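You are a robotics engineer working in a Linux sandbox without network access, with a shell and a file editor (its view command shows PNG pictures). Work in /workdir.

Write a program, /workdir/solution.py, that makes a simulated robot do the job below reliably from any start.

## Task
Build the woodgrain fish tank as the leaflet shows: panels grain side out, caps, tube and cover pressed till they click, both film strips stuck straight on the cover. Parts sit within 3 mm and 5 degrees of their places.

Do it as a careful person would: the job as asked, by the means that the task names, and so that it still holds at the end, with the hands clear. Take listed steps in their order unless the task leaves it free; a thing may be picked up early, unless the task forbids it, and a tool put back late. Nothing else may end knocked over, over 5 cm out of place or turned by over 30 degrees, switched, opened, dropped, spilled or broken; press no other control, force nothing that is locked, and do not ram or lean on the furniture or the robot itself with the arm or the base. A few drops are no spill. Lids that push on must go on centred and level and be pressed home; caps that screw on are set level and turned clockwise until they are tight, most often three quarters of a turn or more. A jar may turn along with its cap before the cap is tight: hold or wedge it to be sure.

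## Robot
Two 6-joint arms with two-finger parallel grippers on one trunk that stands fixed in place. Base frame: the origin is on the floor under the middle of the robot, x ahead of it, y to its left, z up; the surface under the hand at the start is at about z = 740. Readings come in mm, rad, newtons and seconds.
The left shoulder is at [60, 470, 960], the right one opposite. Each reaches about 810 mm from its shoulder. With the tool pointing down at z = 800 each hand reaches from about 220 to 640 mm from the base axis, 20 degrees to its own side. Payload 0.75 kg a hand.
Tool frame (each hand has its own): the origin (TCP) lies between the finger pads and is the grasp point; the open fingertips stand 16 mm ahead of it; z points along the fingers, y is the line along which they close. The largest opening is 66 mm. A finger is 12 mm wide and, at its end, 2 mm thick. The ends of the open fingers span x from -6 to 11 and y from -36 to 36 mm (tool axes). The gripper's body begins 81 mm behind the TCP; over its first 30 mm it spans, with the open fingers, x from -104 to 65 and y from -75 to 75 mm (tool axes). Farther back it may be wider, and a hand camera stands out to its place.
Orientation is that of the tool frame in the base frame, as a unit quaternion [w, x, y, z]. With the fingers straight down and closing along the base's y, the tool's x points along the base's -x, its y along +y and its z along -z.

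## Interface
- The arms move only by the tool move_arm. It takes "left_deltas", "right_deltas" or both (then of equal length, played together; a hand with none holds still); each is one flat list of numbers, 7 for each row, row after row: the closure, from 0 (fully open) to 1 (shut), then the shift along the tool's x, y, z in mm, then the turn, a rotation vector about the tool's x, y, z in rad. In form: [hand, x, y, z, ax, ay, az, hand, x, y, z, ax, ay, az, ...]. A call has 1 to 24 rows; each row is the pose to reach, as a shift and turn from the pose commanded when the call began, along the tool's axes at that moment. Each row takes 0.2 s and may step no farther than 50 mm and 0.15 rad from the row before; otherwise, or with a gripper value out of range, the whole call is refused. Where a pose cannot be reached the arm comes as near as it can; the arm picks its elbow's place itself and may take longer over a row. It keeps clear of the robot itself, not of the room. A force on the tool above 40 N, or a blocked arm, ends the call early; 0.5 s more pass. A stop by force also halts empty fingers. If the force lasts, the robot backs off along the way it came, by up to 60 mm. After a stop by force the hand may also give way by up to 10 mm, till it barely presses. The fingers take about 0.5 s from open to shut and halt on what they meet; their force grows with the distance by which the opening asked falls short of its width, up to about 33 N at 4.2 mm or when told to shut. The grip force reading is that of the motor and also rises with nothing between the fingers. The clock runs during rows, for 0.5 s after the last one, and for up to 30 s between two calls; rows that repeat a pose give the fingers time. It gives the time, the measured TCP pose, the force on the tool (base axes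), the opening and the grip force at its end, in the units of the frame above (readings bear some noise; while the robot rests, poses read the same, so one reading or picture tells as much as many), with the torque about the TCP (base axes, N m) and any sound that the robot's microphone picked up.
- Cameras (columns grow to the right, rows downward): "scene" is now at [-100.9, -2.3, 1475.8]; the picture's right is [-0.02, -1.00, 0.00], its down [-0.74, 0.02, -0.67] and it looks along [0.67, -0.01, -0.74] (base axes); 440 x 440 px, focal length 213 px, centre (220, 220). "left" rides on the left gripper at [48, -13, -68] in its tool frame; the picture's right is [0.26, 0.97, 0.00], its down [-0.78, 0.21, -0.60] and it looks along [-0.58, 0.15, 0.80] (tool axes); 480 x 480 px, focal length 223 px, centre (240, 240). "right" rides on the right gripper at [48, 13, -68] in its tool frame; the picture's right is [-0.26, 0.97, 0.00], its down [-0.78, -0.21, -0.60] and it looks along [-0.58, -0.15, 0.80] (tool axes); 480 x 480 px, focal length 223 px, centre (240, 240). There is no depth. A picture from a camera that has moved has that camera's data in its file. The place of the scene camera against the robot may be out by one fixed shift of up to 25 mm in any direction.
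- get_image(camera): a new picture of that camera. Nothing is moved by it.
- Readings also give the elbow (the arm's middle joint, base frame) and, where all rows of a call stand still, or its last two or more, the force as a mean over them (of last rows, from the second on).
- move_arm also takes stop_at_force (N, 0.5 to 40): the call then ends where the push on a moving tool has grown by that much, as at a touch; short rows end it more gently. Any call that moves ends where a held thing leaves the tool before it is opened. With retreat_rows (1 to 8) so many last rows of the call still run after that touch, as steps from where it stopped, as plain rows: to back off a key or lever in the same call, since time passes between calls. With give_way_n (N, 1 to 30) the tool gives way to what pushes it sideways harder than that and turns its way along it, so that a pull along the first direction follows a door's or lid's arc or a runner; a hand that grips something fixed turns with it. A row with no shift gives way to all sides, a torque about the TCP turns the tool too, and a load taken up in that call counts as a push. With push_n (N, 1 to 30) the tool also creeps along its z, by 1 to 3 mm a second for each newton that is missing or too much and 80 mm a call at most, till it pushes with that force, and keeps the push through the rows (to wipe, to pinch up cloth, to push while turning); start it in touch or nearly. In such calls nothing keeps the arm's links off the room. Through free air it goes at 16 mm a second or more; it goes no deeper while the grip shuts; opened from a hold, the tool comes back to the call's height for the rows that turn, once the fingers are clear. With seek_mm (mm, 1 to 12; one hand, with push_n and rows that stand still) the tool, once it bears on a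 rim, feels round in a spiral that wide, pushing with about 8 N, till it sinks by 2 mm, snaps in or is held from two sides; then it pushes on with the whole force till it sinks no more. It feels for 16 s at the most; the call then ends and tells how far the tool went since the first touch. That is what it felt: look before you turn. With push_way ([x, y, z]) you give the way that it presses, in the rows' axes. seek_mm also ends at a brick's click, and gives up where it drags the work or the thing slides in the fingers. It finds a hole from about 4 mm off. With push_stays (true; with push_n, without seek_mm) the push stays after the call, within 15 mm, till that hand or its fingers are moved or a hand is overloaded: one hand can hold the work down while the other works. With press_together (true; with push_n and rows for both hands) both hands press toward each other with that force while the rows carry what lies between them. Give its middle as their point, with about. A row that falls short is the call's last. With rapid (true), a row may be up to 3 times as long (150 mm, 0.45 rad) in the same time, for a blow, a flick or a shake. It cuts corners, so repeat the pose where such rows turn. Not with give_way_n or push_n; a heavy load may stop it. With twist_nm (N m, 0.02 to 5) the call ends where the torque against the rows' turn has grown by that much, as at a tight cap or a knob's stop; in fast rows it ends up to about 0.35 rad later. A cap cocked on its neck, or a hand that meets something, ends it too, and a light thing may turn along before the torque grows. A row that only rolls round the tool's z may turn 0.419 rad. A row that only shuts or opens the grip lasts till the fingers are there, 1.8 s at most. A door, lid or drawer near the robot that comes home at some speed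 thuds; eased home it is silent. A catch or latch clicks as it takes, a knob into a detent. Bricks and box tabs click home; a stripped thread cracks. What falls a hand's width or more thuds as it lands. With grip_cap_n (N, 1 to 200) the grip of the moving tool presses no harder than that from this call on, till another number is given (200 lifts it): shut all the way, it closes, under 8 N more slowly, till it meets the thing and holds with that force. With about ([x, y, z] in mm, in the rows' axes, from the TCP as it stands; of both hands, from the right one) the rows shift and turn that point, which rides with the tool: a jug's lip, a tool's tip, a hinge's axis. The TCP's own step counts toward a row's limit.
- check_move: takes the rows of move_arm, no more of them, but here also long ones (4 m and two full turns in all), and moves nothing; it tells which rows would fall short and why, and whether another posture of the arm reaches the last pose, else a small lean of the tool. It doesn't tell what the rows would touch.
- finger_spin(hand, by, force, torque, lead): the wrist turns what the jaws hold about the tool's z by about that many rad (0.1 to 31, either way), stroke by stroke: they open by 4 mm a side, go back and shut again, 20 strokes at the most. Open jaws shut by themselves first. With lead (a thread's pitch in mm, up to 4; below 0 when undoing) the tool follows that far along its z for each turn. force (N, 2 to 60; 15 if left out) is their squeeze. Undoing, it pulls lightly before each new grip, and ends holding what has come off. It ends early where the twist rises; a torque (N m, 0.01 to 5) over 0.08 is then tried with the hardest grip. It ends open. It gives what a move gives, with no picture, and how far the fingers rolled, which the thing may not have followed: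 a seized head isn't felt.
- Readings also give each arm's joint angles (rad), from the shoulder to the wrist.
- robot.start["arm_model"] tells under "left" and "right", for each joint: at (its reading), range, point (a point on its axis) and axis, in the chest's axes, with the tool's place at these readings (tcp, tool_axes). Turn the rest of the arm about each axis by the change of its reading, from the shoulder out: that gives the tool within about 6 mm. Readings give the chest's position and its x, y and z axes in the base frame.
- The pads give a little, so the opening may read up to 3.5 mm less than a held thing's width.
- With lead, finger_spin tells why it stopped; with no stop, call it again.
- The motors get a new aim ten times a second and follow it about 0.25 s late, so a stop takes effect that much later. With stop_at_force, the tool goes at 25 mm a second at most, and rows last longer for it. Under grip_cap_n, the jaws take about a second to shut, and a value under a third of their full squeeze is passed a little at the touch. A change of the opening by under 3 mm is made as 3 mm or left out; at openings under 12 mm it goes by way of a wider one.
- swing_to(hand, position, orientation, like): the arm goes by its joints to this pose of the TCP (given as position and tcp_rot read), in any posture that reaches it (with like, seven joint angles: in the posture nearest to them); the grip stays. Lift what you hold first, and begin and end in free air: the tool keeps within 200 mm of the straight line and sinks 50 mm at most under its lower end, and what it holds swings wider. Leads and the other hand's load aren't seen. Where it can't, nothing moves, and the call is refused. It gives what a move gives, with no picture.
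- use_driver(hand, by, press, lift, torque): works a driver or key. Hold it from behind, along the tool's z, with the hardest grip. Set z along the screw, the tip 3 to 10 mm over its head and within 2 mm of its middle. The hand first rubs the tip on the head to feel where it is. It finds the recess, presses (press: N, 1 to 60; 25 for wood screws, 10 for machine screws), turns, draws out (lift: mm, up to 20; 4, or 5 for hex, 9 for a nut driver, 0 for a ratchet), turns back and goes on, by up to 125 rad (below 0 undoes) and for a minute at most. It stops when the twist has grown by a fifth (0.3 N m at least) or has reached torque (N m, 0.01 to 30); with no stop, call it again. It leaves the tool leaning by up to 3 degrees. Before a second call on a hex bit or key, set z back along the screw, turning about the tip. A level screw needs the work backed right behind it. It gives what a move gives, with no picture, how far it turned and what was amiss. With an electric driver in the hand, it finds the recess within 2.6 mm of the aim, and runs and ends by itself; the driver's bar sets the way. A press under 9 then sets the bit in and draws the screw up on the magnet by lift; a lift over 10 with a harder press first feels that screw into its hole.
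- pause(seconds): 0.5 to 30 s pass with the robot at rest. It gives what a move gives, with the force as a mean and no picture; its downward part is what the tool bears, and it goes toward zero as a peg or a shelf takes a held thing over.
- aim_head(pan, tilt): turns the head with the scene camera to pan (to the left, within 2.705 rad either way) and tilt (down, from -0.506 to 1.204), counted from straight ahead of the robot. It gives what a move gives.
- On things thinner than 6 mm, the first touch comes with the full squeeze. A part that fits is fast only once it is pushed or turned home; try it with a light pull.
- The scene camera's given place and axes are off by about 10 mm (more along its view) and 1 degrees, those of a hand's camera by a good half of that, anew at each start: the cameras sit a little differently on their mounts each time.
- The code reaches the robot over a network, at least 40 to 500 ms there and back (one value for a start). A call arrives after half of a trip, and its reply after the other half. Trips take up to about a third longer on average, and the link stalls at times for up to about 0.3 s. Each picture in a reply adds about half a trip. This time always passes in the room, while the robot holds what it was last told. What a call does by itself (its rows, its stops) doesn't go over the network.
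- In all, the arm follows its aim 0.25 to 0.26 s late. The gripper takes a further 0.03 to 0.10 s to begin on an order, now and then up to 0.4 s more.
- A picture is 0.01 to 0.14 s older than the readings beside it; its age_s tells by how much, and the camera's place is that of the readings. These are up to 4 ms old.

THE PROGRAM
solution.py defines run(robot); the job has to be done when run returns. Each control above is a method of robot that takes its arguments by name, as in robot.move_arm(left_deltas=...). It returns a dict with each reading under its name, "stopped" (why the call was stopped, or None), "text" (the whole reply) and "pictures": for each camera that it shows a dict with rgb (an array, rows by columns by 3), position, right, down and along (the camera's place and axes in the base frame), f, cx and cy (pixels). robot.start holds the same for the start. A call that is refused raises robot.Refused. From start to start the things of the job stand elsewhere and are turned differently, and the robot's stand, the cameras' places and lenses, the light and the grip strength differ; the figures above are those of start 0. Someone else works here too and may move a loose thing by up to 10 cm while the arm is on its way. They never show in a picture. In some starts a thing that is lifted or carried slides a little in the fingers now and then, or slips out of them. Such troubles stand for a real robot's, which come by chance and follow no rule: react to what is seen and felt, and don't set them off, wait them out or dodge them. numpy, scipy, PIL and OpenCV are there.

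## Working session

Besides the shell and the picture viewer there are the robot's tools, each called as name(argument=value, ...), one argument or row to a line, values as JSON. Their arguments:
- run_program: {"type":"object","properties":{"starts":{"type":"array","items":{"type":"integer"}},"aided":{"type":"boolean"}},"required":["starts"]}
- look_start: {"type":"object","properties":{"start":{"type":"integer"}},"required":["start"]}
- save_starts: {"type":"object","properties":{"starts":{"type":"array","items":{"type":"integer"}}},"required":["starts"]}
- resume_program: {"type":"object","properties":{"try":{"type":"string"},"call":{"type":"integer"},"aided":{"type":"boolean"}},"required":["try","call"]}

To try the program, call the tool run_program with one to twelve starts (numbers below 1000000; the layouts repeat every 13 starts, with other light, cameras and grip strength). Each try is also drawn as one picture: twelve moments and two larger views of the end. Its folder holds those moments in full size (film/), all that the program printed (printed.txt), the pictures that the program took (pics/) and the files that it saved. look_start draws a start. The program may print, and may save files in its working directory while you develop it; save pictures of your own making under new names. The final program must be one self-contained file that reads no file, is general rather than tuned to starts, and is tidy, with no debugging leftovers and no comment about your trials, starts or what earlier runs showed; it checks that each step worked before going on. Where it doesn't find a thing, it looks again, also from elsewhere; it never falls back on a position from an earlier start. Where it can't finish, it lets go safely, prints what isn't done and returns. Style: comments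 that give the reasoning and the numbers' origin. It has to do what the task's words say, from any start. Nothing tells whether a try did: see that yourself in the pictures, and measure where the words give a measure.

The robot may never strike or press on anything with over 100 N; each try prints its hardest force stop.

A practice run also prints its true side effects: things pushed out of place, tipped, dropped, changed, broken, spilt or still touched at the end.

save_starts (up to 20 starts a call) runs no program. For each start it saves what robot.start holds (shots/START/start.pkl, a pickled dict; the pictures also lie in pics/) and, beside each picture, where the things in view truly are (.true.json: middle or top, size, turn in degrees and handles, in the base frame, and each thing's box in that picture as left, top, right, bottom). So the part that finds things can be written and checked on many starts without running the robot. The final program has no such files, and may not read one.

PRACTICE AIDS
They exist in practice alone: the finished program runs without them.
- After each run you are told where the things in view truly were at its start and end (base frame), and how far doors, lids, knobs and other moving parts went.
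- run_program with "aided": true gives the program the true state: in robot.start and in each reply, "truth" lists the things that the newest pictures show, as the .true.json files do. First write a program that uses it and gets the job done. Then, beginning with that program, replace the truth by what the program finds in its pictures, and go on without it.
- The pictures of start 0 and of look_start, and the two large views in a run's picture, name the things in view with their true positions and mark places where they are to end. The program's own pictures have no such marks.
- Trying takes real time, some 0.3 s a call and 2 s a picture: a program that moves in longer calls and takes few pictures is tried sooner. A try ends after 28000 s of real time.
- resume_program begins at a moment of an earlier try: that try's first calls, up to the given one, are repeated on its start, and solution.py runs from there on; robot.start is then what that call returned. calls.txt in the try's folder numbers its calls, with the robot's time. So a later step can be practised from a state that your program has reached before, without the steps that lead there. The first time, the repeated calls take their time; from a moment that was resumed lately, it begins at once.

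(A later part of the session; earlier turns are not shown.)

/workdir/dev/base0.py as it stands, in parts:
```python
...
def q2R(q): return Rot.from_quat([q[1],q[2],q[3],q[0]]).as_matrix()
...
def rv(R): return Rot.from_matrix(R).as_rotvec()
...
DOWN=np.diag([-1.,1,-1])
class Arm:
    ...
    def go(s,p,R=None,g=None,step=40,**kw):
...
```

run_program(
  starts=[0],
  aided=true,
)

```text
start 0: the program ran to its end; ended at 20 s after 21 calls; force stops 0; side effects: aq leaflet is still touched; picture: runs/003_start0/film.png
truly, at the start (base frame, mm): fish tank plinth middle [509.0, 30.0, 777.0], turned -90.0 degrees; long woodgrain panel middle [394.0, 280.0, 777.0], turned -90.0 degrees; long woodgrain panel middle [432.0, 280.0, 777.0], turned -90.0 degrees; short woodgrain panel middle [318.0, 280.0, 777.0], turned -90.0 degrees; short woodgrain panel middle [356.0, 280.0, 777.0], turned -90.0 degrees; small clear tank middle [537.0, 270.0, 809.0], turned -90.0 degrees; small tank hood middle [530.0, -344.0, 764.0], turned 92.0 degrees; small woodgrain film strip middle [310.0, 0.0, 772.0], turned -90.0 degrees; small woodgrain film strip middle [365.0, 0.0, 772.0], turned -90.0 degrees; corner cap middle [318.0, 111.0, 758.0], turned -24.0 degrees; corner cap middle [344.0, -188.0, 758.0], turned -176.0 degrees; corner cap middle [697.0, -268.0, 749.0], turned 96.0 degrees; corner cap middle [374.0, -146.0, 758.0], turned 137.0 degrees; lamp tube middle [335.0, -300.0, 768.0], turned -90.0 degrees; light cover middle [401.0, -342.0, 764.0], turned 88.0 degrees; waxed film block middle [338.0, 0.0, 761.0], turned -90.0 degrees
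truly, at the end (base frame, mm): fish tank plinth middle [509.0, 30.0, 777.0], turned -90.0 degrees; long woodgrain panel middle [394.0, 280.0, 777.0], turned -90.0 degrees; long woodgrain panel middle [432.0, 280.0, 777.0], turned -90.0 degrees; short woodgrain panel middle [318.0, 280.0, 777.0], turned -90.0 degrees; short woodgrain panel middle [356.0, 280.0, 777.0], turned -90.0 degrees; small clear tank middle [539.0, 271.0, 809.0], turned -91.0 degrees; small tank hood middle [530.0, -344.0, 764.0], turned 92.0 degrees; small woodgrain film strip middle [310.0, 0.0, 772.0], turned -90.0 degrees; small woodgrain film strip middle [365.0, 0.0, 772.0], turned -90.0 degrees; corner cap middle [344.0, -188.0, 758.0], turned -176.0 degrees; corner cap middle [697.0, -268.0, 749.0], turned 96.0 degrees; corner cap middle [374.0, -146.0, 758.0], turned 137.0 degrees; lamp tube middle [335.0, -300.0, 768.0], turned -90.0 degrees; light cover middle [401.0, -342.0, 764.0], turned 88.0 degrees; woodgrain fish tank leaflet middle [788.0, 22.0, 873.0], turned -95.0 degrees; wooden tube rest middle [335.0, -300.0, 761.0], turned -90.0 degrees
e [3.1, 2.4, 1.9] [0.62, -0.183, 0.0, 1.92, 0.002, 1.426, 0.616] []
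clock: 1.7
left_position: [332.0, 123.5, 1004.2]
left_tcp_rot: [-0.003, 0.0, 1.0, 0.005]
left_force: [-0.4, 0.5, 0.2]
left_ft_torque: [0.04, 0.06, 0.02]
left_width: 65.9
left_gripper_force: 0.0
left_joint angles: [0.906, 0.295, 0.0, 1.363, -0.002, 1.497, 0.904]
left_elbow: [149.0, 357.0, 1230.0]
right_position: [300.4, -298.2, 1017.0]
right_tcp_rot: [-0.009, -0.001, 1.0, -0.005]
right_force: [3.1, 2.4, 1.9]
right_ft_torque: [-0.07, 0.09, -0.03]
right_width: 65.9
right_gripper_force: 0.1
right_joint angles: [0.62, -0.183, 0.0, 1.92, 0.002, 1.426, 0.616]
right_elbow: [63.1, -467.9, 1265.8]
right joints allow a turn about the tool's z of: [2.443, -3.665]
chest position: [-0.2, -0.0, 960.0]
chest axes: [[1.0, 0.0, 0.0], [0.0, 1.0, 0.0], [0.0, 0.0, 1.0]]
head pan, tilt: [-0.021, 0.831] 0.9698596000671387
left go [621.06 128.15 913.94] err [-5.16  0.15  0.56] [-0.09  0.86  0.51] None [-5.0, 4.1, 1.0] [0.634, 0.74, 0.0, 1.068, -0.403, 0.75, 0.401] []
taken dict_keys(['stopped', 'text', 'taken', 'truth', 'pictures']) 2.962519884109497
left go [697.99 182.76 967.8 ] err [-4.29 -4.36 -7.3 ] [ 0.04  0.62 -0.11] None [-3.0, 2.5, -0.8] [0.478, 1.075, 0.0, 0.255, -0.176, 1.206, 0.03] []
left go [697.99 182.76 897.8 ] err [ -7.79  -2.66 -28.4 ] [ 0.48  2.39 -0.18] None [10.0, -5.4, -1.1] [0.476, 1.014, 0.0, 0.668, -0.202, 0.887, 0.096] []
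left go [697.99 182.76 837.8 ] err [-1.49 -4.86 12.8 ] [-0.86 -0.88 -0.31] None [-0.8, -0.8, 4.6] [0.475, 1.021, 0.0, 0.744, -0.236, 0.747, 0.136] []
left go [697.99 112.76 967.8 ] err [ -4.59  35.34 -70.1 ] [-0.1   0.68 -0.02] None [-1.7, 0.5, 0.9] [0.524, 1.192, 0.0, 0.234, -0.211, 1.119, 0.101] []
left go [697.99 112.76 897.8 ] err [ -2.49  34.44 -56.  ] [-0.11 -0.69 -0.54] None [4.9, -2.3, 11.6] [0.524, 1.141, 0.0, 0.532, -0.258, 0.853, 0.164] []
left go [697.99 112.76 837.8 ] err [ -1.99  29.74 -44.1 ] [-0.91 -1.48 -0.57] None [-5.2, 0.5, 13.2] [0.531, 1.213, 0.0, 0.555, -0.29, 0.747, 0.216] []
left go [697.99  42.76 967.8 ] err [  -4.09   98.84 -174.5 ] [-0.91 -0.75 -0.07] None [-1.9, 0.3, 2.1] [0.532, 1.218, 0.0, 0.543, -0.283, 0.766, 0.22] []
left go [697.99  42.76 897.8 ] err [  -5.39   98.44 -113.8 ] [-1.03 -0.97 -0.24] None [-2.0, 0.6, 3.8] [0.534, 1.22, 0.0, 0.572, -0.295, 0.731, 0.234] []
left go [697.99  42.76 837.8 ] err [ -8.19  98.34 -64.7 ] [-0.87 -1.13 -0.44] None [0.1, -1.4, 4.1] [0.536, 1.222, 0.0, 0.606, -0.307, 0.698, 0.248] []
16.079192399978638
```

```bash
cd /workdir; ls -R runs/003_start0 | head -70; head -5 runs/003_start0/printed.txt; cat runs/003_start0/calls.txt | cut -c1-300
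```

```text
runs/003_start0:
calls.txt
film
film.png
pics
printed.txt
solution.py

runs/003_start0/film:
00_0s.png
01_0s.png
02_6s.png
03_6s.png
04_6s.png
05_11s.png
06_11s.png
07_16s.png
08_16s.png
09_16s.png
10_20s.png
11_20s.png

runs/003_start0/pics:
000_left.json
000_left.png
000_right.json
000_right.png
000_scene.json
000_scene.png
003_left.json
003_left.png
006_left.json
006_left.png
008_left.json
008_left.png
010_left.json
010_left.png
013_left.json
013_left.png
015_left.json
015_left.png
017_left.json
017_left.png
020_left.json
020_left.png
022_left.json
022_left.png
024_left.json
024_left.png
/workdir/runs/003_start0
right go [ 300. -300. 1020.] err [ 0.4  1.8 -3. ] [-0.    0.69 -0.  ] None [3.1, 2.4, 1.9] [0.62, -0.183, 0.0, 1.92, 0.002, 1.426, 0.616] []
clock: 1.7
left_position: [332.0, 123.5, 1004.2]
left_tcp_rot: [-0.003, 0.0, 1.0, 0.005]
1 1.7 s move_arm
2 4.0 s move_arm
3 4.3 s get_image
4 5.9 s move_arm
5 6.2 s get_image
6 7.5 s move_arm
7 7.8 s get_image
8 9.2 s move_arm
9 9.6 s get_image
10 11.2 s move_arm
11 11.5 s get_image
12 13.1 s move_arm
13 13.4 s get_image
14 14.8 s move_arm
15 15.1 s get_image
16 16.3 s move_arm
17 16.7 s get_image
18 17.8 s move_arm
19 18.2 s get_image
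20 19.4 s move_arm
21 19.7 s get_image
```

View /workdir/runs/003_start0/film.png

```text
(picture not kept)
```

```bash
cd /workdir; cat > dev/mont.py <<'E'
#!/usr/bin/env python3
# usage: mont.py out cols scale rot files...
import sys,cv2,numpy as np,os
out,cols,sc,rot=sys.argv[1],int(sys.argv[2]),float(sys.argv[3]),int(sys.argv[4])
ims=[]
for f in sys.argv[5:]:
    im=cv2.imread(f)
    if im.shape[0]!=480: im=cv2.resize(im,(480,480),interpolation=cv2.INTER_CUBIC)
    elif rot: im=im[::-1,::-1].copy()
    im=cv2.resize(im,None,fx=sc,fy=sc,interpolation=cv2.INTER_CUBIC if sc>=1 else cv2.INTER_AREA)
    cv2.putText(im,os.path.basename(f),(4,14),0,.5,(0,255,255),1)
    ims.append(im)
while len(ims)%cols: ims.append(np.zeros_like(ims[0]))
cv2.imwrite(out,np.vstack([np.hstack(ims[i:i+cols]) for i in range(0,len(ims),cols)]))
E
chmod +x dev/mont.py; P=runs/003_start0/pics; dev/mont.py v/a.png 2 2 1 $P/003_left.png $P/008_left.png $P/013_left.png $P/024_left.png
```

```text
(no output)
```

View /workdir/v/a.png

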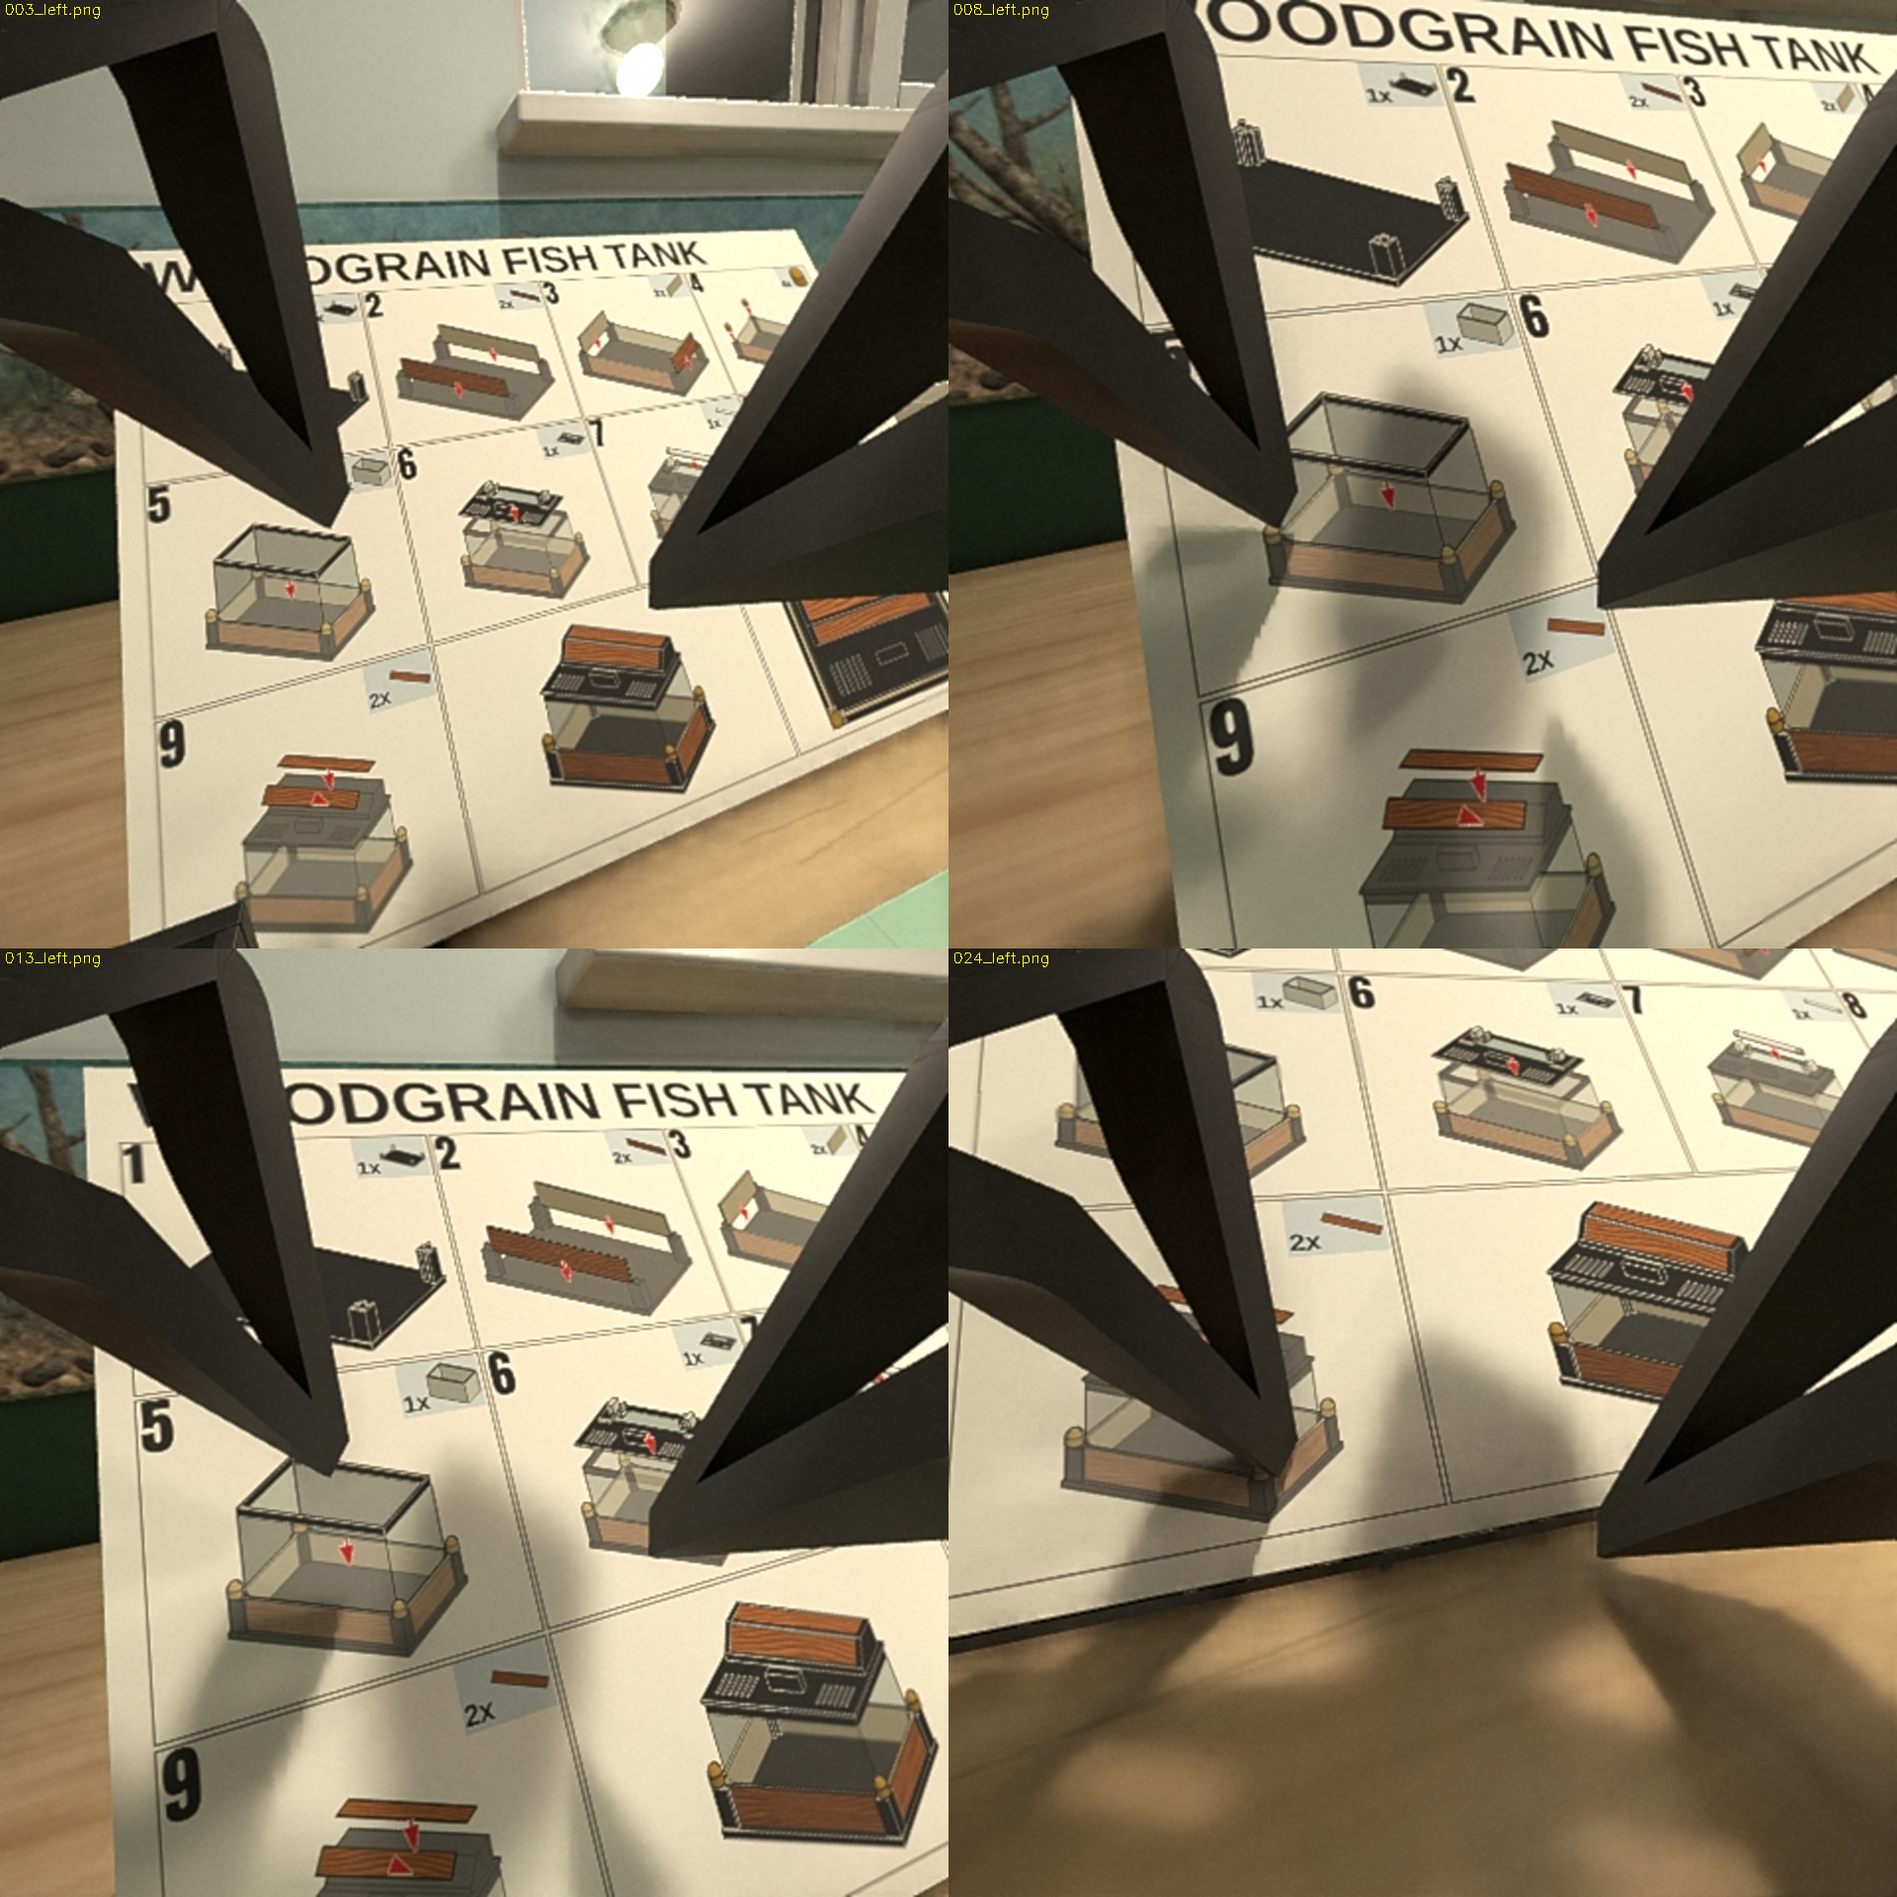

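```bash
cd /workdir; cat >> dev/base0.py <<'E'
def Rx(a): c,s=np.cos(a),np.sin(a); return np.array([[1,0,0],[0,c,-s],[0,s,c]])
def Ry(a): c,s=np.cos(a),np.sin(a); return np.array([[c,0,s],[0,1,0],[-s,0,c]])
def Rz(a): c,s=np.cos(a),np.sin(a); return np.array([[c,-s,0],[s,c,0],[0,0,1]])
SG={'left':1,'right':-1}
UP=np.array([59.55,0,300.]); FORE=300.; HAND=199.75
def fk(side,q):
    s=SG[side]
    R=Rz(-s*q[0])@Ry(q[1]); p=np.array([60,470*s,960.])+R@UP
    R=R@Ry(q[2]); p=p+R[:,2]*FORE
    R=R@Rz(-s*q[3])@Ry(q[4])@Rz(-s*q[5])
    return p+R[:,2]*HAND,R
def ik(side,p,R):
    s=SG[side]
    w=p-R[:,2]*HAND-[60,470*s,960.]
    h=np.arctan2(w[1],w[0]); d=np.linalg.norm(w); a=np.linalg.norm(UP); o=np.arctan2(UP[0],UP[2])
    c=(d*d-a*a-FORE**2)/(2*a*FORE)
    if abs(c)>1: return None
    e=np.arccos(c)
    u=np.arctan2(np.hypot(w[0],w[1]),w[2])-np.arctan2(FORE*np.sin(e),a+FORE*c)
    M=(Rz(h)@Ry(u+e)).T@R
    return np.array([-s*h,u-o,e+o,-s*np.arctan2(M[1,2],M[0,2]),np.arccos(M[2,2]),-s*np.arctan2(M[2,1],-M[2,0])])
def q6(r,side): return np.array(r[side+'_joint angles'])[[0,1,3,4,5,6]]
def ok(side,p,R):
    q=ik(side,p,R)
    return q is not None and q[1]<1.2 and q[2]>.45 and q[4]<2.15 and abs(q[5])<3 and abs(q[3])<2.5
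def tool(az,tilt,roll=0):
    """tool leaning by tilt toward azimuth az, camera looking toward az+roll"""
    return Rz(np.radians(az))@Ry(-np.radians(tilt))@Rz(np.radians(roll))@DOWN
LOG=[]
def snap(A,p,R,g=None,tag=''):
    p=np.array(p,float)
    if not ok(A.side,p,R): print('UNREACHABLE',tag,p); return
    m=A.go(p,R,g); r=A.r.get_image(camera=A.side)
    LOG.append(dict(side=A.side,tag=tag,cmd=(A.p.copy(),A.R.copy()),read={k:v for k,v in m.items() if k!='pictures'},pic=r['pictures'][A.side],truth=r.get('truth')))
def dump(): pickle.dump(LOG,open('log.pkl','wb'))
E
cat > t.py <<'E'
exec(open('dev/base0.py').read())
for s in (0,1,4,9):
    st=pickle.load(open(f'shots/{s}/start.pkl','rb'))
    for side in SG:
        m=st['arm_model'][side]; q=np.array(m['at'])[[0,1,3,4,5,6]]
        p,R=fk(side,q)
        print(p-m['tcp']-[0,0,960],p-st[side+'_position'],np.degrees(rv(R@q2R(st[side+'_tcp_rot']).T)),(ik(side,p,R)-q)*1e3,st['chest position'])
E
python3 t.py
cat dev/base0.py > solution.py; cat >> solution.py <<'E'
def run(robot):
    L=Arm(robot,'left'); R=Arm(robot,'right')
    R.go([300,-300,1000])
    snap(L,[400,120,900],tool(-30,20),tag='plinth')
    snap(L,[441,138,835],tool(-40,10),tag='post')
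    snap(L,[441,138,835],tool(-40,-25),tag='post top')
    snap(L,[441,138,835],tool(-40,-25),g=.5,tag='post top')
    snap(L,[441,138,835],tool(-40,-25),g=1,tag='post top')
    snap(L,[500,100,880],tool(0,10,20),g=0,tag='far post')
    snap(L,[550,110,830],tool(0,10,20),tag='far post')
    snap(L,[460,60,880],tool(-70,30),tag='near right post')
    snap(L,[455,-40,800],tool(-90,40),tag='near right post')
    snap(L,[400,60,900],tool(-60,20),tag='')
    snap(L,[280,280,900],tool(0,0),tag='rack')
    snap(L,[280,280,820],tool(0,0),tag='rack')
    snap(L,[340,400,850],tool(-90,10),tag='rack end')
    snap(L,[340,420,800],tool(-90,30),tag='rack end')
    snap(L,[340,300,900],tool(-150,10),tag='rack back')
    snap(L,[400,280,900],tool(-170,10),tag='rack back')
    snap(L,[400,280,950],tool(-60,0),tag='tank')
    snap(L,[460,270,920],tool(0,0),tag='tank')
    snap(L,[470,370,900],tool(-30,0),tag='tank corner')
    snap(L,[470,400,900],tool(-60,40),tag='tank corner')
    L.go([300,300,1000],DOWN)
    snap(R,[335,-300,810],tool(0,0),tag='tube')
    snap(R,[335,-400,810],tool(90,20),tag='tube end')
    snap(R,[400,-480,830],tool(90,20),tag='cover end')
    snap(R,[400,-480,780],tool(90,40),tag='cover end')
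    snap(R,[480,-344,860],tool(20,0),tag='hood')
    snap(R,[510,-344,820],tool(0,-20),tag='hood')
    snap(R,[500,-400,805],tool(0,0),tag='hood')
    snap(R,[500,-400,805],tool(90,0),tag='hood')
    snap(R,[500,-300,805],tool(90,20),tag='hood')
    snap(R,[520,-480,820],tool(90,30),tag='hood')
    snap(R,[520,-490,780],tool(90,45),tag='hood')
    snap(R,[400,-300,900],tool(60,10),tag='')
    snap(R,[344,-188,800],tool(60,10),tag='cap')
    snap(R,[338,-120,810],tool(90,30),tag='film')
    snap(R,[338,-60,830],tool(90,0),tag='film')
    snap(R,[250,-60,830],tool(0,20),tag='film')
    snap(R,[250,-60,780],tool(0,45),tag='film')
    snap(R,[400,-200,950],tool(30,30),tag='')
    snap(R,[650,-100,930],tool(20,40),tag='leaflet')
    snap(R,[680,-80,850],tool(20,40),tag='leaflet')
    R.go([400,-300,1000],DOWN)
    dump()
E
```

```text
[-0.11 -0.04  0.01] [-0.11  0.16 -0.19] [ 0.04  0.1  -0.06] [ 0.  0.  0. -0. -0.  0.] [-0.2, -0.0, 960.0]
[-0.07 -0.02  0.02] [ 0.03 -0.12 -0.08] [ 0.    0.09 -0.02] [ 0.  0.  0. -0. -0.  0.] [-0.2, -0.0, 960.0]
[-0.03  0.07  0.02] [ 0.07 -0.13  0.12] [ 0.    0.1  -0.07] [ 0.  0.  0.  0. -0.  0.] [0.0, 0.0, 959.9]
[-0.05  0.04 -0.03] [ 0.05 -0.26 -0.13] [-0.    0.11 -0.02] [ 0.  0.  0. -0. -0. -0.] [0.0, 0.0, 959.9]
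[-0.09 -0.02 -0.01] [ 0.21 -0.12 -0.01] [ 0.1   0.05 -0.02] [ 0. -0.  0. -0.  0.  0.] [-0.1, -0.1, 959.8]
[-0.01 -0.07  0.02] [-0.31 -0.27 -0.08] [-0.01  0.06  0.07] [-0.  0.  0.  0. -0. -0.] [-0.1, -0.1, 959.8]
[-0.11  0.    0.03] [-0.01 -0.1   0.23] [0.02 0.08 0.01] [ 0.  0. -0. -0.  0.  0.] [0.2, 0.1, 959.9]
[-0.12 -0.03 -0.04] [-0.12 -0.03 -0.04] [-0.03  0.09  0.02] [-0. -0.  0.  0. -0. -0.] [0.2, 0.1, 959.9]
```

run_program(
  starts=[0],
  aided=true,
)

```text
start 0: the program ran to its end; ended at 100 s after 81 calls; force stops 1, the hardest at 44 N; side effects: none; picture: runs/004_start0/film.png
truly, at the start (base frame, mm): fish tank plinth middle [509.0, 30.0, 777.0], turned -90.0 degrees; long woodgrain panel middle [394.0, 280.0, 777.0], turned -90.0 degrees; long woodgrain panel middle [432.0, 280.0, 777.0], turned -90.0 degrees; short woodgrain panel middle [318.0, 280.0, 777.0], turned -90.0 degrees; short woodgrain panel middle [356.0, 280.0, 777.0], turned -90.0 degrees; small clear tank middle [537.0, 270.0, 809.0], turned -90.0 degrees; small tank hood middle [530.0, -344.0, 764.0], turned 92.0 degrees; small woodgrain film strip middle [310.0, 0.0, 772.0], turned -90.0 degrees; small woodgrain film strip middle [365.0, 0.0, 772.0], turned -90.0 degrees; corner cap middle [318.0, 111.0, 758.0], turned -24.0 degrees; corner cap middle [344.0, -188.0, 758.0], turned -176.0 degrees; corner cap middle [697.0, -268.0, 749.0], turned 96.0 degrees; corner cap middle [374.0, -146.0, 758.0], turned 137.0 degrees; lamp tube middle [335.0, -300.0, 768.0], turned -90.0 degrees; light cover middle [401.0, -342.0, 764.0], turned 88.0 degrees; waxed film block middle [338.0, 0.0, 761.0], turned -90.0 degrees
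truly, at the end (base frame, mm): fish tank plinth middle [471.0, -63.0, 777.0], turned -90.0 degrees; long woodgrain panel middle [394.0, 280.0, 777.0], turned -90.0 degrees; long woodgrain panel middle [432.0, 280.0, 777.0], turned -90.0 degrees; short woodgrain panel middle [318.0, 280.0, 777.0], turned -90.0 degrees; short woodgrain panel middle [356.0, 280.0, 777.0], turned -90.0 degrees; small clear tank middle [540.0, 271.0, 809.0], turned -89.0 degrees; small tank hood middle [544.0, -305.0, 764.0], turned 103.0 degrees; small woodgrain film strip middle [310.0, 0.0, 772.0], turned -90.0 degrees; small woodgrain film strip middle [365.0, 0.0, 772.0], turned -90.0 degrees; corner cap middle [318.0, 111.0, 758.0], turned -24.0 degrees; lamp tube middle [335.0, -300.0, 768.0], turned -90.0 degrees; light cover middle [402.0, -338.0, 764.0], turned 88.0 degrees; green project board middle [445.0, 0.0, 744.0], turned -90.0 degrees; woodgrain fish tank leaflet middle [756.0, 30.0, 873.0], turned -89.0 degrees; wooden panel stand middle [377.0, 280.0, 758.0], turned -90.0 degrees; waxed film block middle [337.0, 0.0, 761.0], turned -90.0 degrees
] []
right go [ 480. -344.  860.] err [-2.7  2.2  2.2] [ 0.85 -0.2  -0.08] None [-4.5, -1.5, -0.2] [0.291, 0.412, 0.0, 1.681, 0.014, 1.042, -0.063] []
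right go [ 510. -344.  820.] err [-2.3  1.3  1.4] [ 0.89 -0.08  0.42] None [-5.6, -2.2, 0.9] [0.237, 0.792, 0.0, 1.185, 0.091, 1.501, 0.204] []
right go [ 500. -400.  805.] err [-2.2  5.9 -8.7] [ 0.69  1.6  -0.  ] None [4.4, 1.5, 2.4] [0.164, 0.572, 0.0, 1.658, 0.021, 0.937, 0.15] []
right go [ 500. -400.  805.] err [-2.   1.  -6.7] [ 0.57  1.05 -0.65] None [3.9, -0.7, 1.9] [0.155, 0.562, 0.0, 1.67, 0.016, 0.925, -1.415] []
right go [ 500. -300.  805.] err [-1.6 -1.2  2.6] [0.04 0.64 0.11] None [-3.7, -1.2, 0.7] [0.223, 0.579, 0.0, 1.648, 0.445, 0.895, -1.625] []
right go [ 520. -480.  820.] err [-4.6  5.3 -2.7] [0.67 0.16 0.04] None [-4.9, 1.6, 0.6] [-0.229, 0.637, 0.0, 1.564, 0.574, 1.148, -2.098] []
right go [ 520. -490.  780.] err [-3.5  4.8 -1.2] [0.51 0.16 0.24] None [-5.4, 1.7, 1.7] [-0.332, 0.826, 0.0, 1.478, 0.778, 1.272, -2.314] []
right go [ 400. -300.  900.] err [ -2.3  -3.2 -10.4] [ 0.15  1.49 -0.32] None [-0.7, -0.2, -3.5] [0.396, 0.138, 0.0, 2.004, 0.152, 0.888, -0.735] []
right go [ 344. -188.  800.] err [-1.  -2.6  3.3] [ 0.02  0.09 -0.17] None [-3.0, -2.9, 0.5] [0.752, 0.358, 0.0, 2.037, 0.094, 0.583, -0.365] []
right go [ 338. -120.  810.] err [-0.6  0.3  4.1] [ 0.25 -0.26  0.02] None [-2.2, -1.9, 0.2] [0.735, 0.408, 0.0, 2.009, 0.864, 0.51, -1.56] []
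right go [338. -60. 830.] err [ 0.2 -1.1  4.4] [ 0.65 -0.   -0.32] None [-3.9, -4.2, 1.0] [0.97, 0.627, 0.0, 1.407, 0.007, 1.1, -0.599] []
right go [250. -60. 830.] err [ 1.4 -0.5 -8.8] [-0.79  0.08 -0.14] None [1.3, 4.1, -2.1] [1.279, 0.496, 0.0, 1.745, -0.449, 0.862, 1.566] []
right go [250. -60. 780.] err [ 3.1  2.7 29.8] [ 0.9  10.45 -0.37] None [-0.3, 0.7, 1.8] [1.379, 0.543, 0.0, 1.812, -0.836, 0.843, 1.981] []
right go [ 400. -200.  950.] err [ 26.3   2.4 -21.2] [-0.42 11.78  0.03] None [-1.4, 0.7, -2.3] [0.614, 0.194, 0.0, 1.812, 0.08, 0.789, 0.068] []
right go [ 650. -100.  930.] err [  4.9  -4.7 -30.4] [ 1.26 10.27  1.05] None [-7.2, -3.5, 2.5] [0.56, 1.147, 0.0, 0.286, -0.033, 1.168, 0.223] []
UNREACHABLE leaflet [680. -80. 850.]
right go [ 400. -300. 1000.] err [ 191.9  144.2 -230.7] [ 2.99 -9.67 16.35] stopped in row 4 (right hand): the force on the tool passed its limit at 44 N (the readings are from after the stop); the commanded pose is now the measured one [-5.7, -3.0, 0.9] [0.539, 1.091, 0.0, 0.749, -0.017, 1.126, 0.258] []
```

```bash
cd /workdir; cut -c1-200 runs/004_start0/printed.txt | head -26; cat > dev/lm.py <<'E'
#!/usr/bin/env python3
# usage: lm.py run cols scale gamma idx...   montage from log.pkl
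import sys,cv2,numpy as np,pickle,glob
L=pickle.load(open(glob.glob(f'/workdir/runs/{sys.argv[1]}*/log.pkl')[0],'rb'))
cols,sc,gam=int(sys.argv[2]),float(sys.argv[3]),float(sys.argv[4])
ims=[]
for i in map(int,sys.argv[5:]):
    im=L[i]['pic']['rgb'][::-1,::-1,::-1]
    im=(255*(im/255.)**gam).astype(np.uint8)
    im=cv2.resize(im,None,fx=sc,fy=sc,interpolation=cv2.INTER_CUBIC if sc>=1 else cv2.INTER_AREA)
    cv2.putText(im,f"{i} {L[i]['tag']}",(4,14),0,.5,(0,255,255),1)
    ims.append(im)
while len(ims)%cols: ims.append(np.zeros_like(ims[0]))
cv2.imwrite('/workdir/v/a.png',np.vstack([np.hstack(ims[i:i+cols]) for i in range(0,len(ims),cols)]))
E
chmod +x dev/lm.py; dev/lm.py 004 4 1 0.7 0 1 2 3 4 5 6 7 8 9 10 11 12 13 14 15; python3 -c "
import pickle
L=pickle.load(open('runs/004_start0/log.pkl','rb'))
last={}
for i,l in enumerate(L):
    for t in l['truth']:
        if 'panel' in t['name'] and 'stand' not in t['name'] or 'cap' in t['name'] or 'strip' in t['name']: continue
        k=(t['centre'],t['yaw'],t['size'])
        if last.get(t['name'])!=k: print(i,l['read']['clock'],t['name'],k); last[t['name']]=k
print(L[36]['read']['text'])
"
```

```text
right go [ 300. -300. 1000.] err [ 0.6  1.5 -2.8] [-0.    0.69 -0.  ] None [3.1, 2.4, 1.6] [0.618, -0.171, 0.0, 1.974, 0.002, 1.36, 0.614] []
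left go [400. 120. 900.] err [-0.6 -1.7  8.4] [-0.66 -0.21  0.01] None [0.0, 0.0, 2.5] [0.846, 0.321, 0.0, 1.698, -0.148, 0.785, 0.412] []
left go [441. 138. 835.] err [-0.1 -3.4  3.7] [-0.27 -0.28  0.18] None [-3.4, 3.9, -0.5] [0.724, 0.56, 0.0, 1.522, -0.007, 0.878, 0.033] []
left go [441. 138. 835.] err [-1.2 -3.3  4.1] [-0.58 -0.35  0.21] None [-6.3, 5.5, 0.9] [0.717, 1.063, 0.0, 0.618, 0.016, 1.887, 0.023] []
left go [441. 138. 835.] err [ 0.  -3.   3.1] [-0.51 -0.14  0.23] None [-6.9, 5.5, 0.4] [0.716, 1.075, 0.0, 0.599, 0.016, 1.899, 0.021] []
left go [441. 138. 835.] err [ 0.2 -2.5  3.1] [-0.46 -0.01  0.2 ] None [-7.1, 5.2, 0.6] [0.714, 1.077, 0.0, 0.597, 0.016, 1.901, 0.019] []
left go [500. 100. 880.] err [ -2.8   1.4 -17.4] [ 0.84  2.   -0.08] None [7.4, -6.0, -0.7] [0.737, 0.815, 0.0, 0.965, -0.108, 1.269, 1.11] []
left go [550. 110. 830.] err [-3.5 -1.5  4. ] [-0.13  0.19 -0.01] None [-6.4, 5.7, -1.3] [0.674, 0.981, 0.0, 0.745, -0.108, 1.281, 1.045] []
left go [460.  60. 880.] err [ -2.8   1.4 -14.8] [ 0.95  1.16 -0.28] None [4.6, -3.7, -1.9] [0.712, 0.595, 0.0, 1.442, 0.391, 0.703, -0.757] []
left go [455. -40. 800.] err [1.9 1.7 2.8] [ 0.05 -0.2   0.16] None [-5.4, 4.0, 0.9] [0.766, 0.948, 0.0, 1.072, 0.745, 0.742, -1.269] []
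left go [400.  60. 900.] err [  2.1   1.6 -11.5] [0.61 0.66 0.12] None [3.6, -3.3, -1.0] [0.848, 0.489, 0.0, 1.492, 0.094, 0.836, -0.25] []
left go [280. 280. 900.] err [ 3.7 -3.3 -1.6] [-0.11  0.23 -0.46] None [3.4, -2.1, -1.1] [0.71, -0.047, 0.0, 2.199, 0.005, 0.993, 0.696] []
left go [280. 280. 820.] err [ 4.1 -2.3  6.8] [-0.69 -0.46  0.  ] None [1.1, 0.0, 0.9] [0.705, 0.115, 0.0, 2.302, 0.009, 0.712, 0.698] []
left go [340. 400. 850.] err [-3.8 -2.9 -1.9] [-0.38  0.33  0.05] None [-1.9, -0.5, -1.1] [0.133, 0.031, 0.0, 2.33, 0.258, 0.778, -1.621] []
left go [340. 420. 800.] err [ 2.5 -2.4  4.2] [-0.33 -0.97 -0.49] None [-0.1, -0.5, 0.2] [-0.171, 0.253, 0.0, 2.358, 0.782, 0.785, -2.389] []
left go [340. 300. 900.] err [-2.7  1.4 -5.5] [-0.26  1.    0.73] None [-0.4, 0.0, -2.0] [0.45, 0.11, 0.0, 2.028, 0.175, 1.121, -2.239] []
left go [400. 280. 900.] err [-2.3 -0.1  2.6] [-0.58 -0.14  0.42] None [-3.3, 2.2, -1.6] [0.456, 0.293, 0.0, 1.728, 0.117, 1.257, -2.55] []
left go [400. 280. 950.] err [ -1.2   0.9 -10.4] [ 0.15  1.63 -0.  ] None [0.4, -0.6, -2.3] [0.504, 0.18, 0.0, 1.749, 0.01, 1.239, -0.546] []
left go [460. 270. 920.] err [-2.3 -1.3  3.1] [-0.57 -0.11 -0.46] None [-4.5, 2.3, -1.2] [0.464, 0.358, 0.0, 1.543, 0.009, 1.236, 0.452] []
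left go [470. 370. 900.] err [-0.3 -2.8 -8.8] [-0.45  1.43  0.09] None [6.0, -1.2, 0.0] [0.239, 0.344, 0.0, 1.681, 0.014, 1.14, -0.288] []
left go [470. 400. 900.] err [ 0.8 -2.4  1.1] [-0.37  0.2  -0.2 ] None [1.4, -1.4, 0.7] [-0.113, 0.195, 0.0, 2.056, 0.937, 0.827, -1.803] []
left go [ 300.  300. 1000.] err [-1.1  1.3 -3.4] [-0.23  0.46 -0.23] None [-0.4, 1.0, -0.9] [0.611, -0.192, 0.0, 1.997, 0.007, 1.34, 0.604] []
right go [ 335. -300.  810.] err [2.3 2.8 5.5] [ 0.46 -0.46  0.23] None [0.9, 1.2, 1.7] [0.555, 0.223, 0.0, 2.189, 0.005, 0.717, 0.545] []
right go [ 335. -400.  810.] err [-1.5  3.8  1.5] [ 0.78 -0.25  0.04] None [-3.8, 0.2, 1.7] [0.01, 0.155, 0.0, 2.395, 0.602, 0.674, -2.053] []
right go [ 400. -480.  830.] err [-2.7  5.1 -0.4] [ 1.19 -0.13 -0.19] None [-3.1, 1.7, -0.2] [-0.225, 0.272, 0.0, 2.108, 0.468, 0.899, -2.112] []
right go [ 400. -480.  780.] err [-2.4  5.8  1.4] [ 0.64 -0.28  0.07] None [-3.7, 2.3, 1.9] [-0.379, 0.536, 0.0, 2.049, 0.785, 1.025, -2.536] []
0 3.4 fish tank plinth ([509.0, 30.0, 777.0], -90.0, [230.0, 150.0, 56.0])
0 3.4 small clear tank ([537.0, 270.0, 809.0], -90.0, [200.0, 120.0, 120.0])
0 3.4 small tank hood ([530.0, -344.0, 764.0], 92.0, [204.0, 124.0, 31.0])
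0 3.4 lamp tube ([335.0, -300.0, 768.0], -90.0, [136.0, 16.0, 16.0])
0 3.4 light cover ([401.0, -342.0, 764.0], 88.0, [190.0, 56.0, 30.0])
0 3.4 waxed film block ([338.0, 0.0, 761.0], -90.0, [120.0, 80.0, 24.0])
1 5.0 fish tank plinth ([487.0, -26.0, 777.0], -90.0, [230.0, 150.0, 56.0])
1 5.0 green project board ([445.0, 0.0, 744.0], -90.0, [860.0, 340.0, 9.0])
2 7.2 fish tank plinth ([472.0, -63.0, 777.0], -90.0, [230.0, 150.0, 56.0])
2 7.2 small clear tank ([539.0, 270.0, 809.0], -89.0, [200.0, 120.0, 120.0])
5 13.7 small clear tank ([540.0, 271.0, 809.0], -89.0, [200.0, 120.0, 120.0])
10 26.3 wooden panel stand ([377.0, 280.0, 758.0], -90.0, [100.0, 144.0, 18.0])
20 54.5 wooden tube rest ([335.0, -300.0, 761.0], -90.0, [100.0, 36.0, 25.0])
23 61.7 folded teal t-shirt ([496.0, -764.0, 749.0], -91.0, [286.0, 372.0, 20.0])
24 65.0 light cover ([402.0, -337.0, 764.0], 88.0, [190.0, 56.0, 30.0])
26 68.9 small tank hood ([528.0, -356.0, 764.0], 94.0, [204.0, 124.0, 31.0])
26 68.9 folded teal t-shirt ([479.0, -769.0, 769.0], -89.0, [286.0, 372.0, 20.0])
27 72.5 small tank hood ([545.0, -329.0, 764.0], 103.0, [204.0, 124.0, 31.0])
27 72.5 folded teal t-shirt ([496.0, -764.0, 749.0], -91.0, [286.0, 372.0, 20.0])
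28 74.3 small tank hood ([544.0, -304.0, 764.0], 103.0, [204.0, 124.0, 31.0])
30 78.0 folded teal t-shirt ([479.0, -769.0, 769.0], -89.0, [286.0, 372.0, 20.0])
38 98.4 woodgrain fish tank leaflet ([756.0, 30.0, 873.0], -89.0, [420.0, 193.0, 265.0])
clock: 93.0
left_position: [299.4, 300.4, 999.6]
left_tcp_rot: [0.0, 0.0, 1.0, -0.003]
left_force: [-0.4, -0.8, -0.3]
left_ft_torque: [-0.03, 0.02, 0.01]
left_width: 65.9
left_gripper_force: 0.0
left_joint angles: [0.613, -0.195, 0.0, 1.99, 0.005, 1.344, 0.611]
left_elbow: [60.2, 469.9, 1266.0]
right_position: [253.1, -57.3, 809.8]
right_tcp_rot: [0.297, 0.006, 0.955, 0.006]
right_force: [-0.3, 0.7, 1.8]
right_ft_torque: [-0.01, 0.03, -0.02]
right_width: 65.9
right_gripper_force: 0.1
right_joint angles: [1.379, 0.543, 0.0, 1.812, -0.836, 0.843, 1.981]
right_elbow: [99.1, -267.9, 1185.9]
right hand out of reach, approached as far as the arm can: row 3 (row 3: the arm would meet the robot's body; short by 10.0 mm and 0.087 rad)
right joints allow a turn about the tool's z of: [0.524, 0.0]
chest position: [-0.2, -0.0, 960.0]
chest axes: [[1.0, 0.0, 0.0], [0.0, 1.0, 0.0], [0.0, 0.0, 1.0]]
head pan, tilt: [-0.021, 0.831]
```

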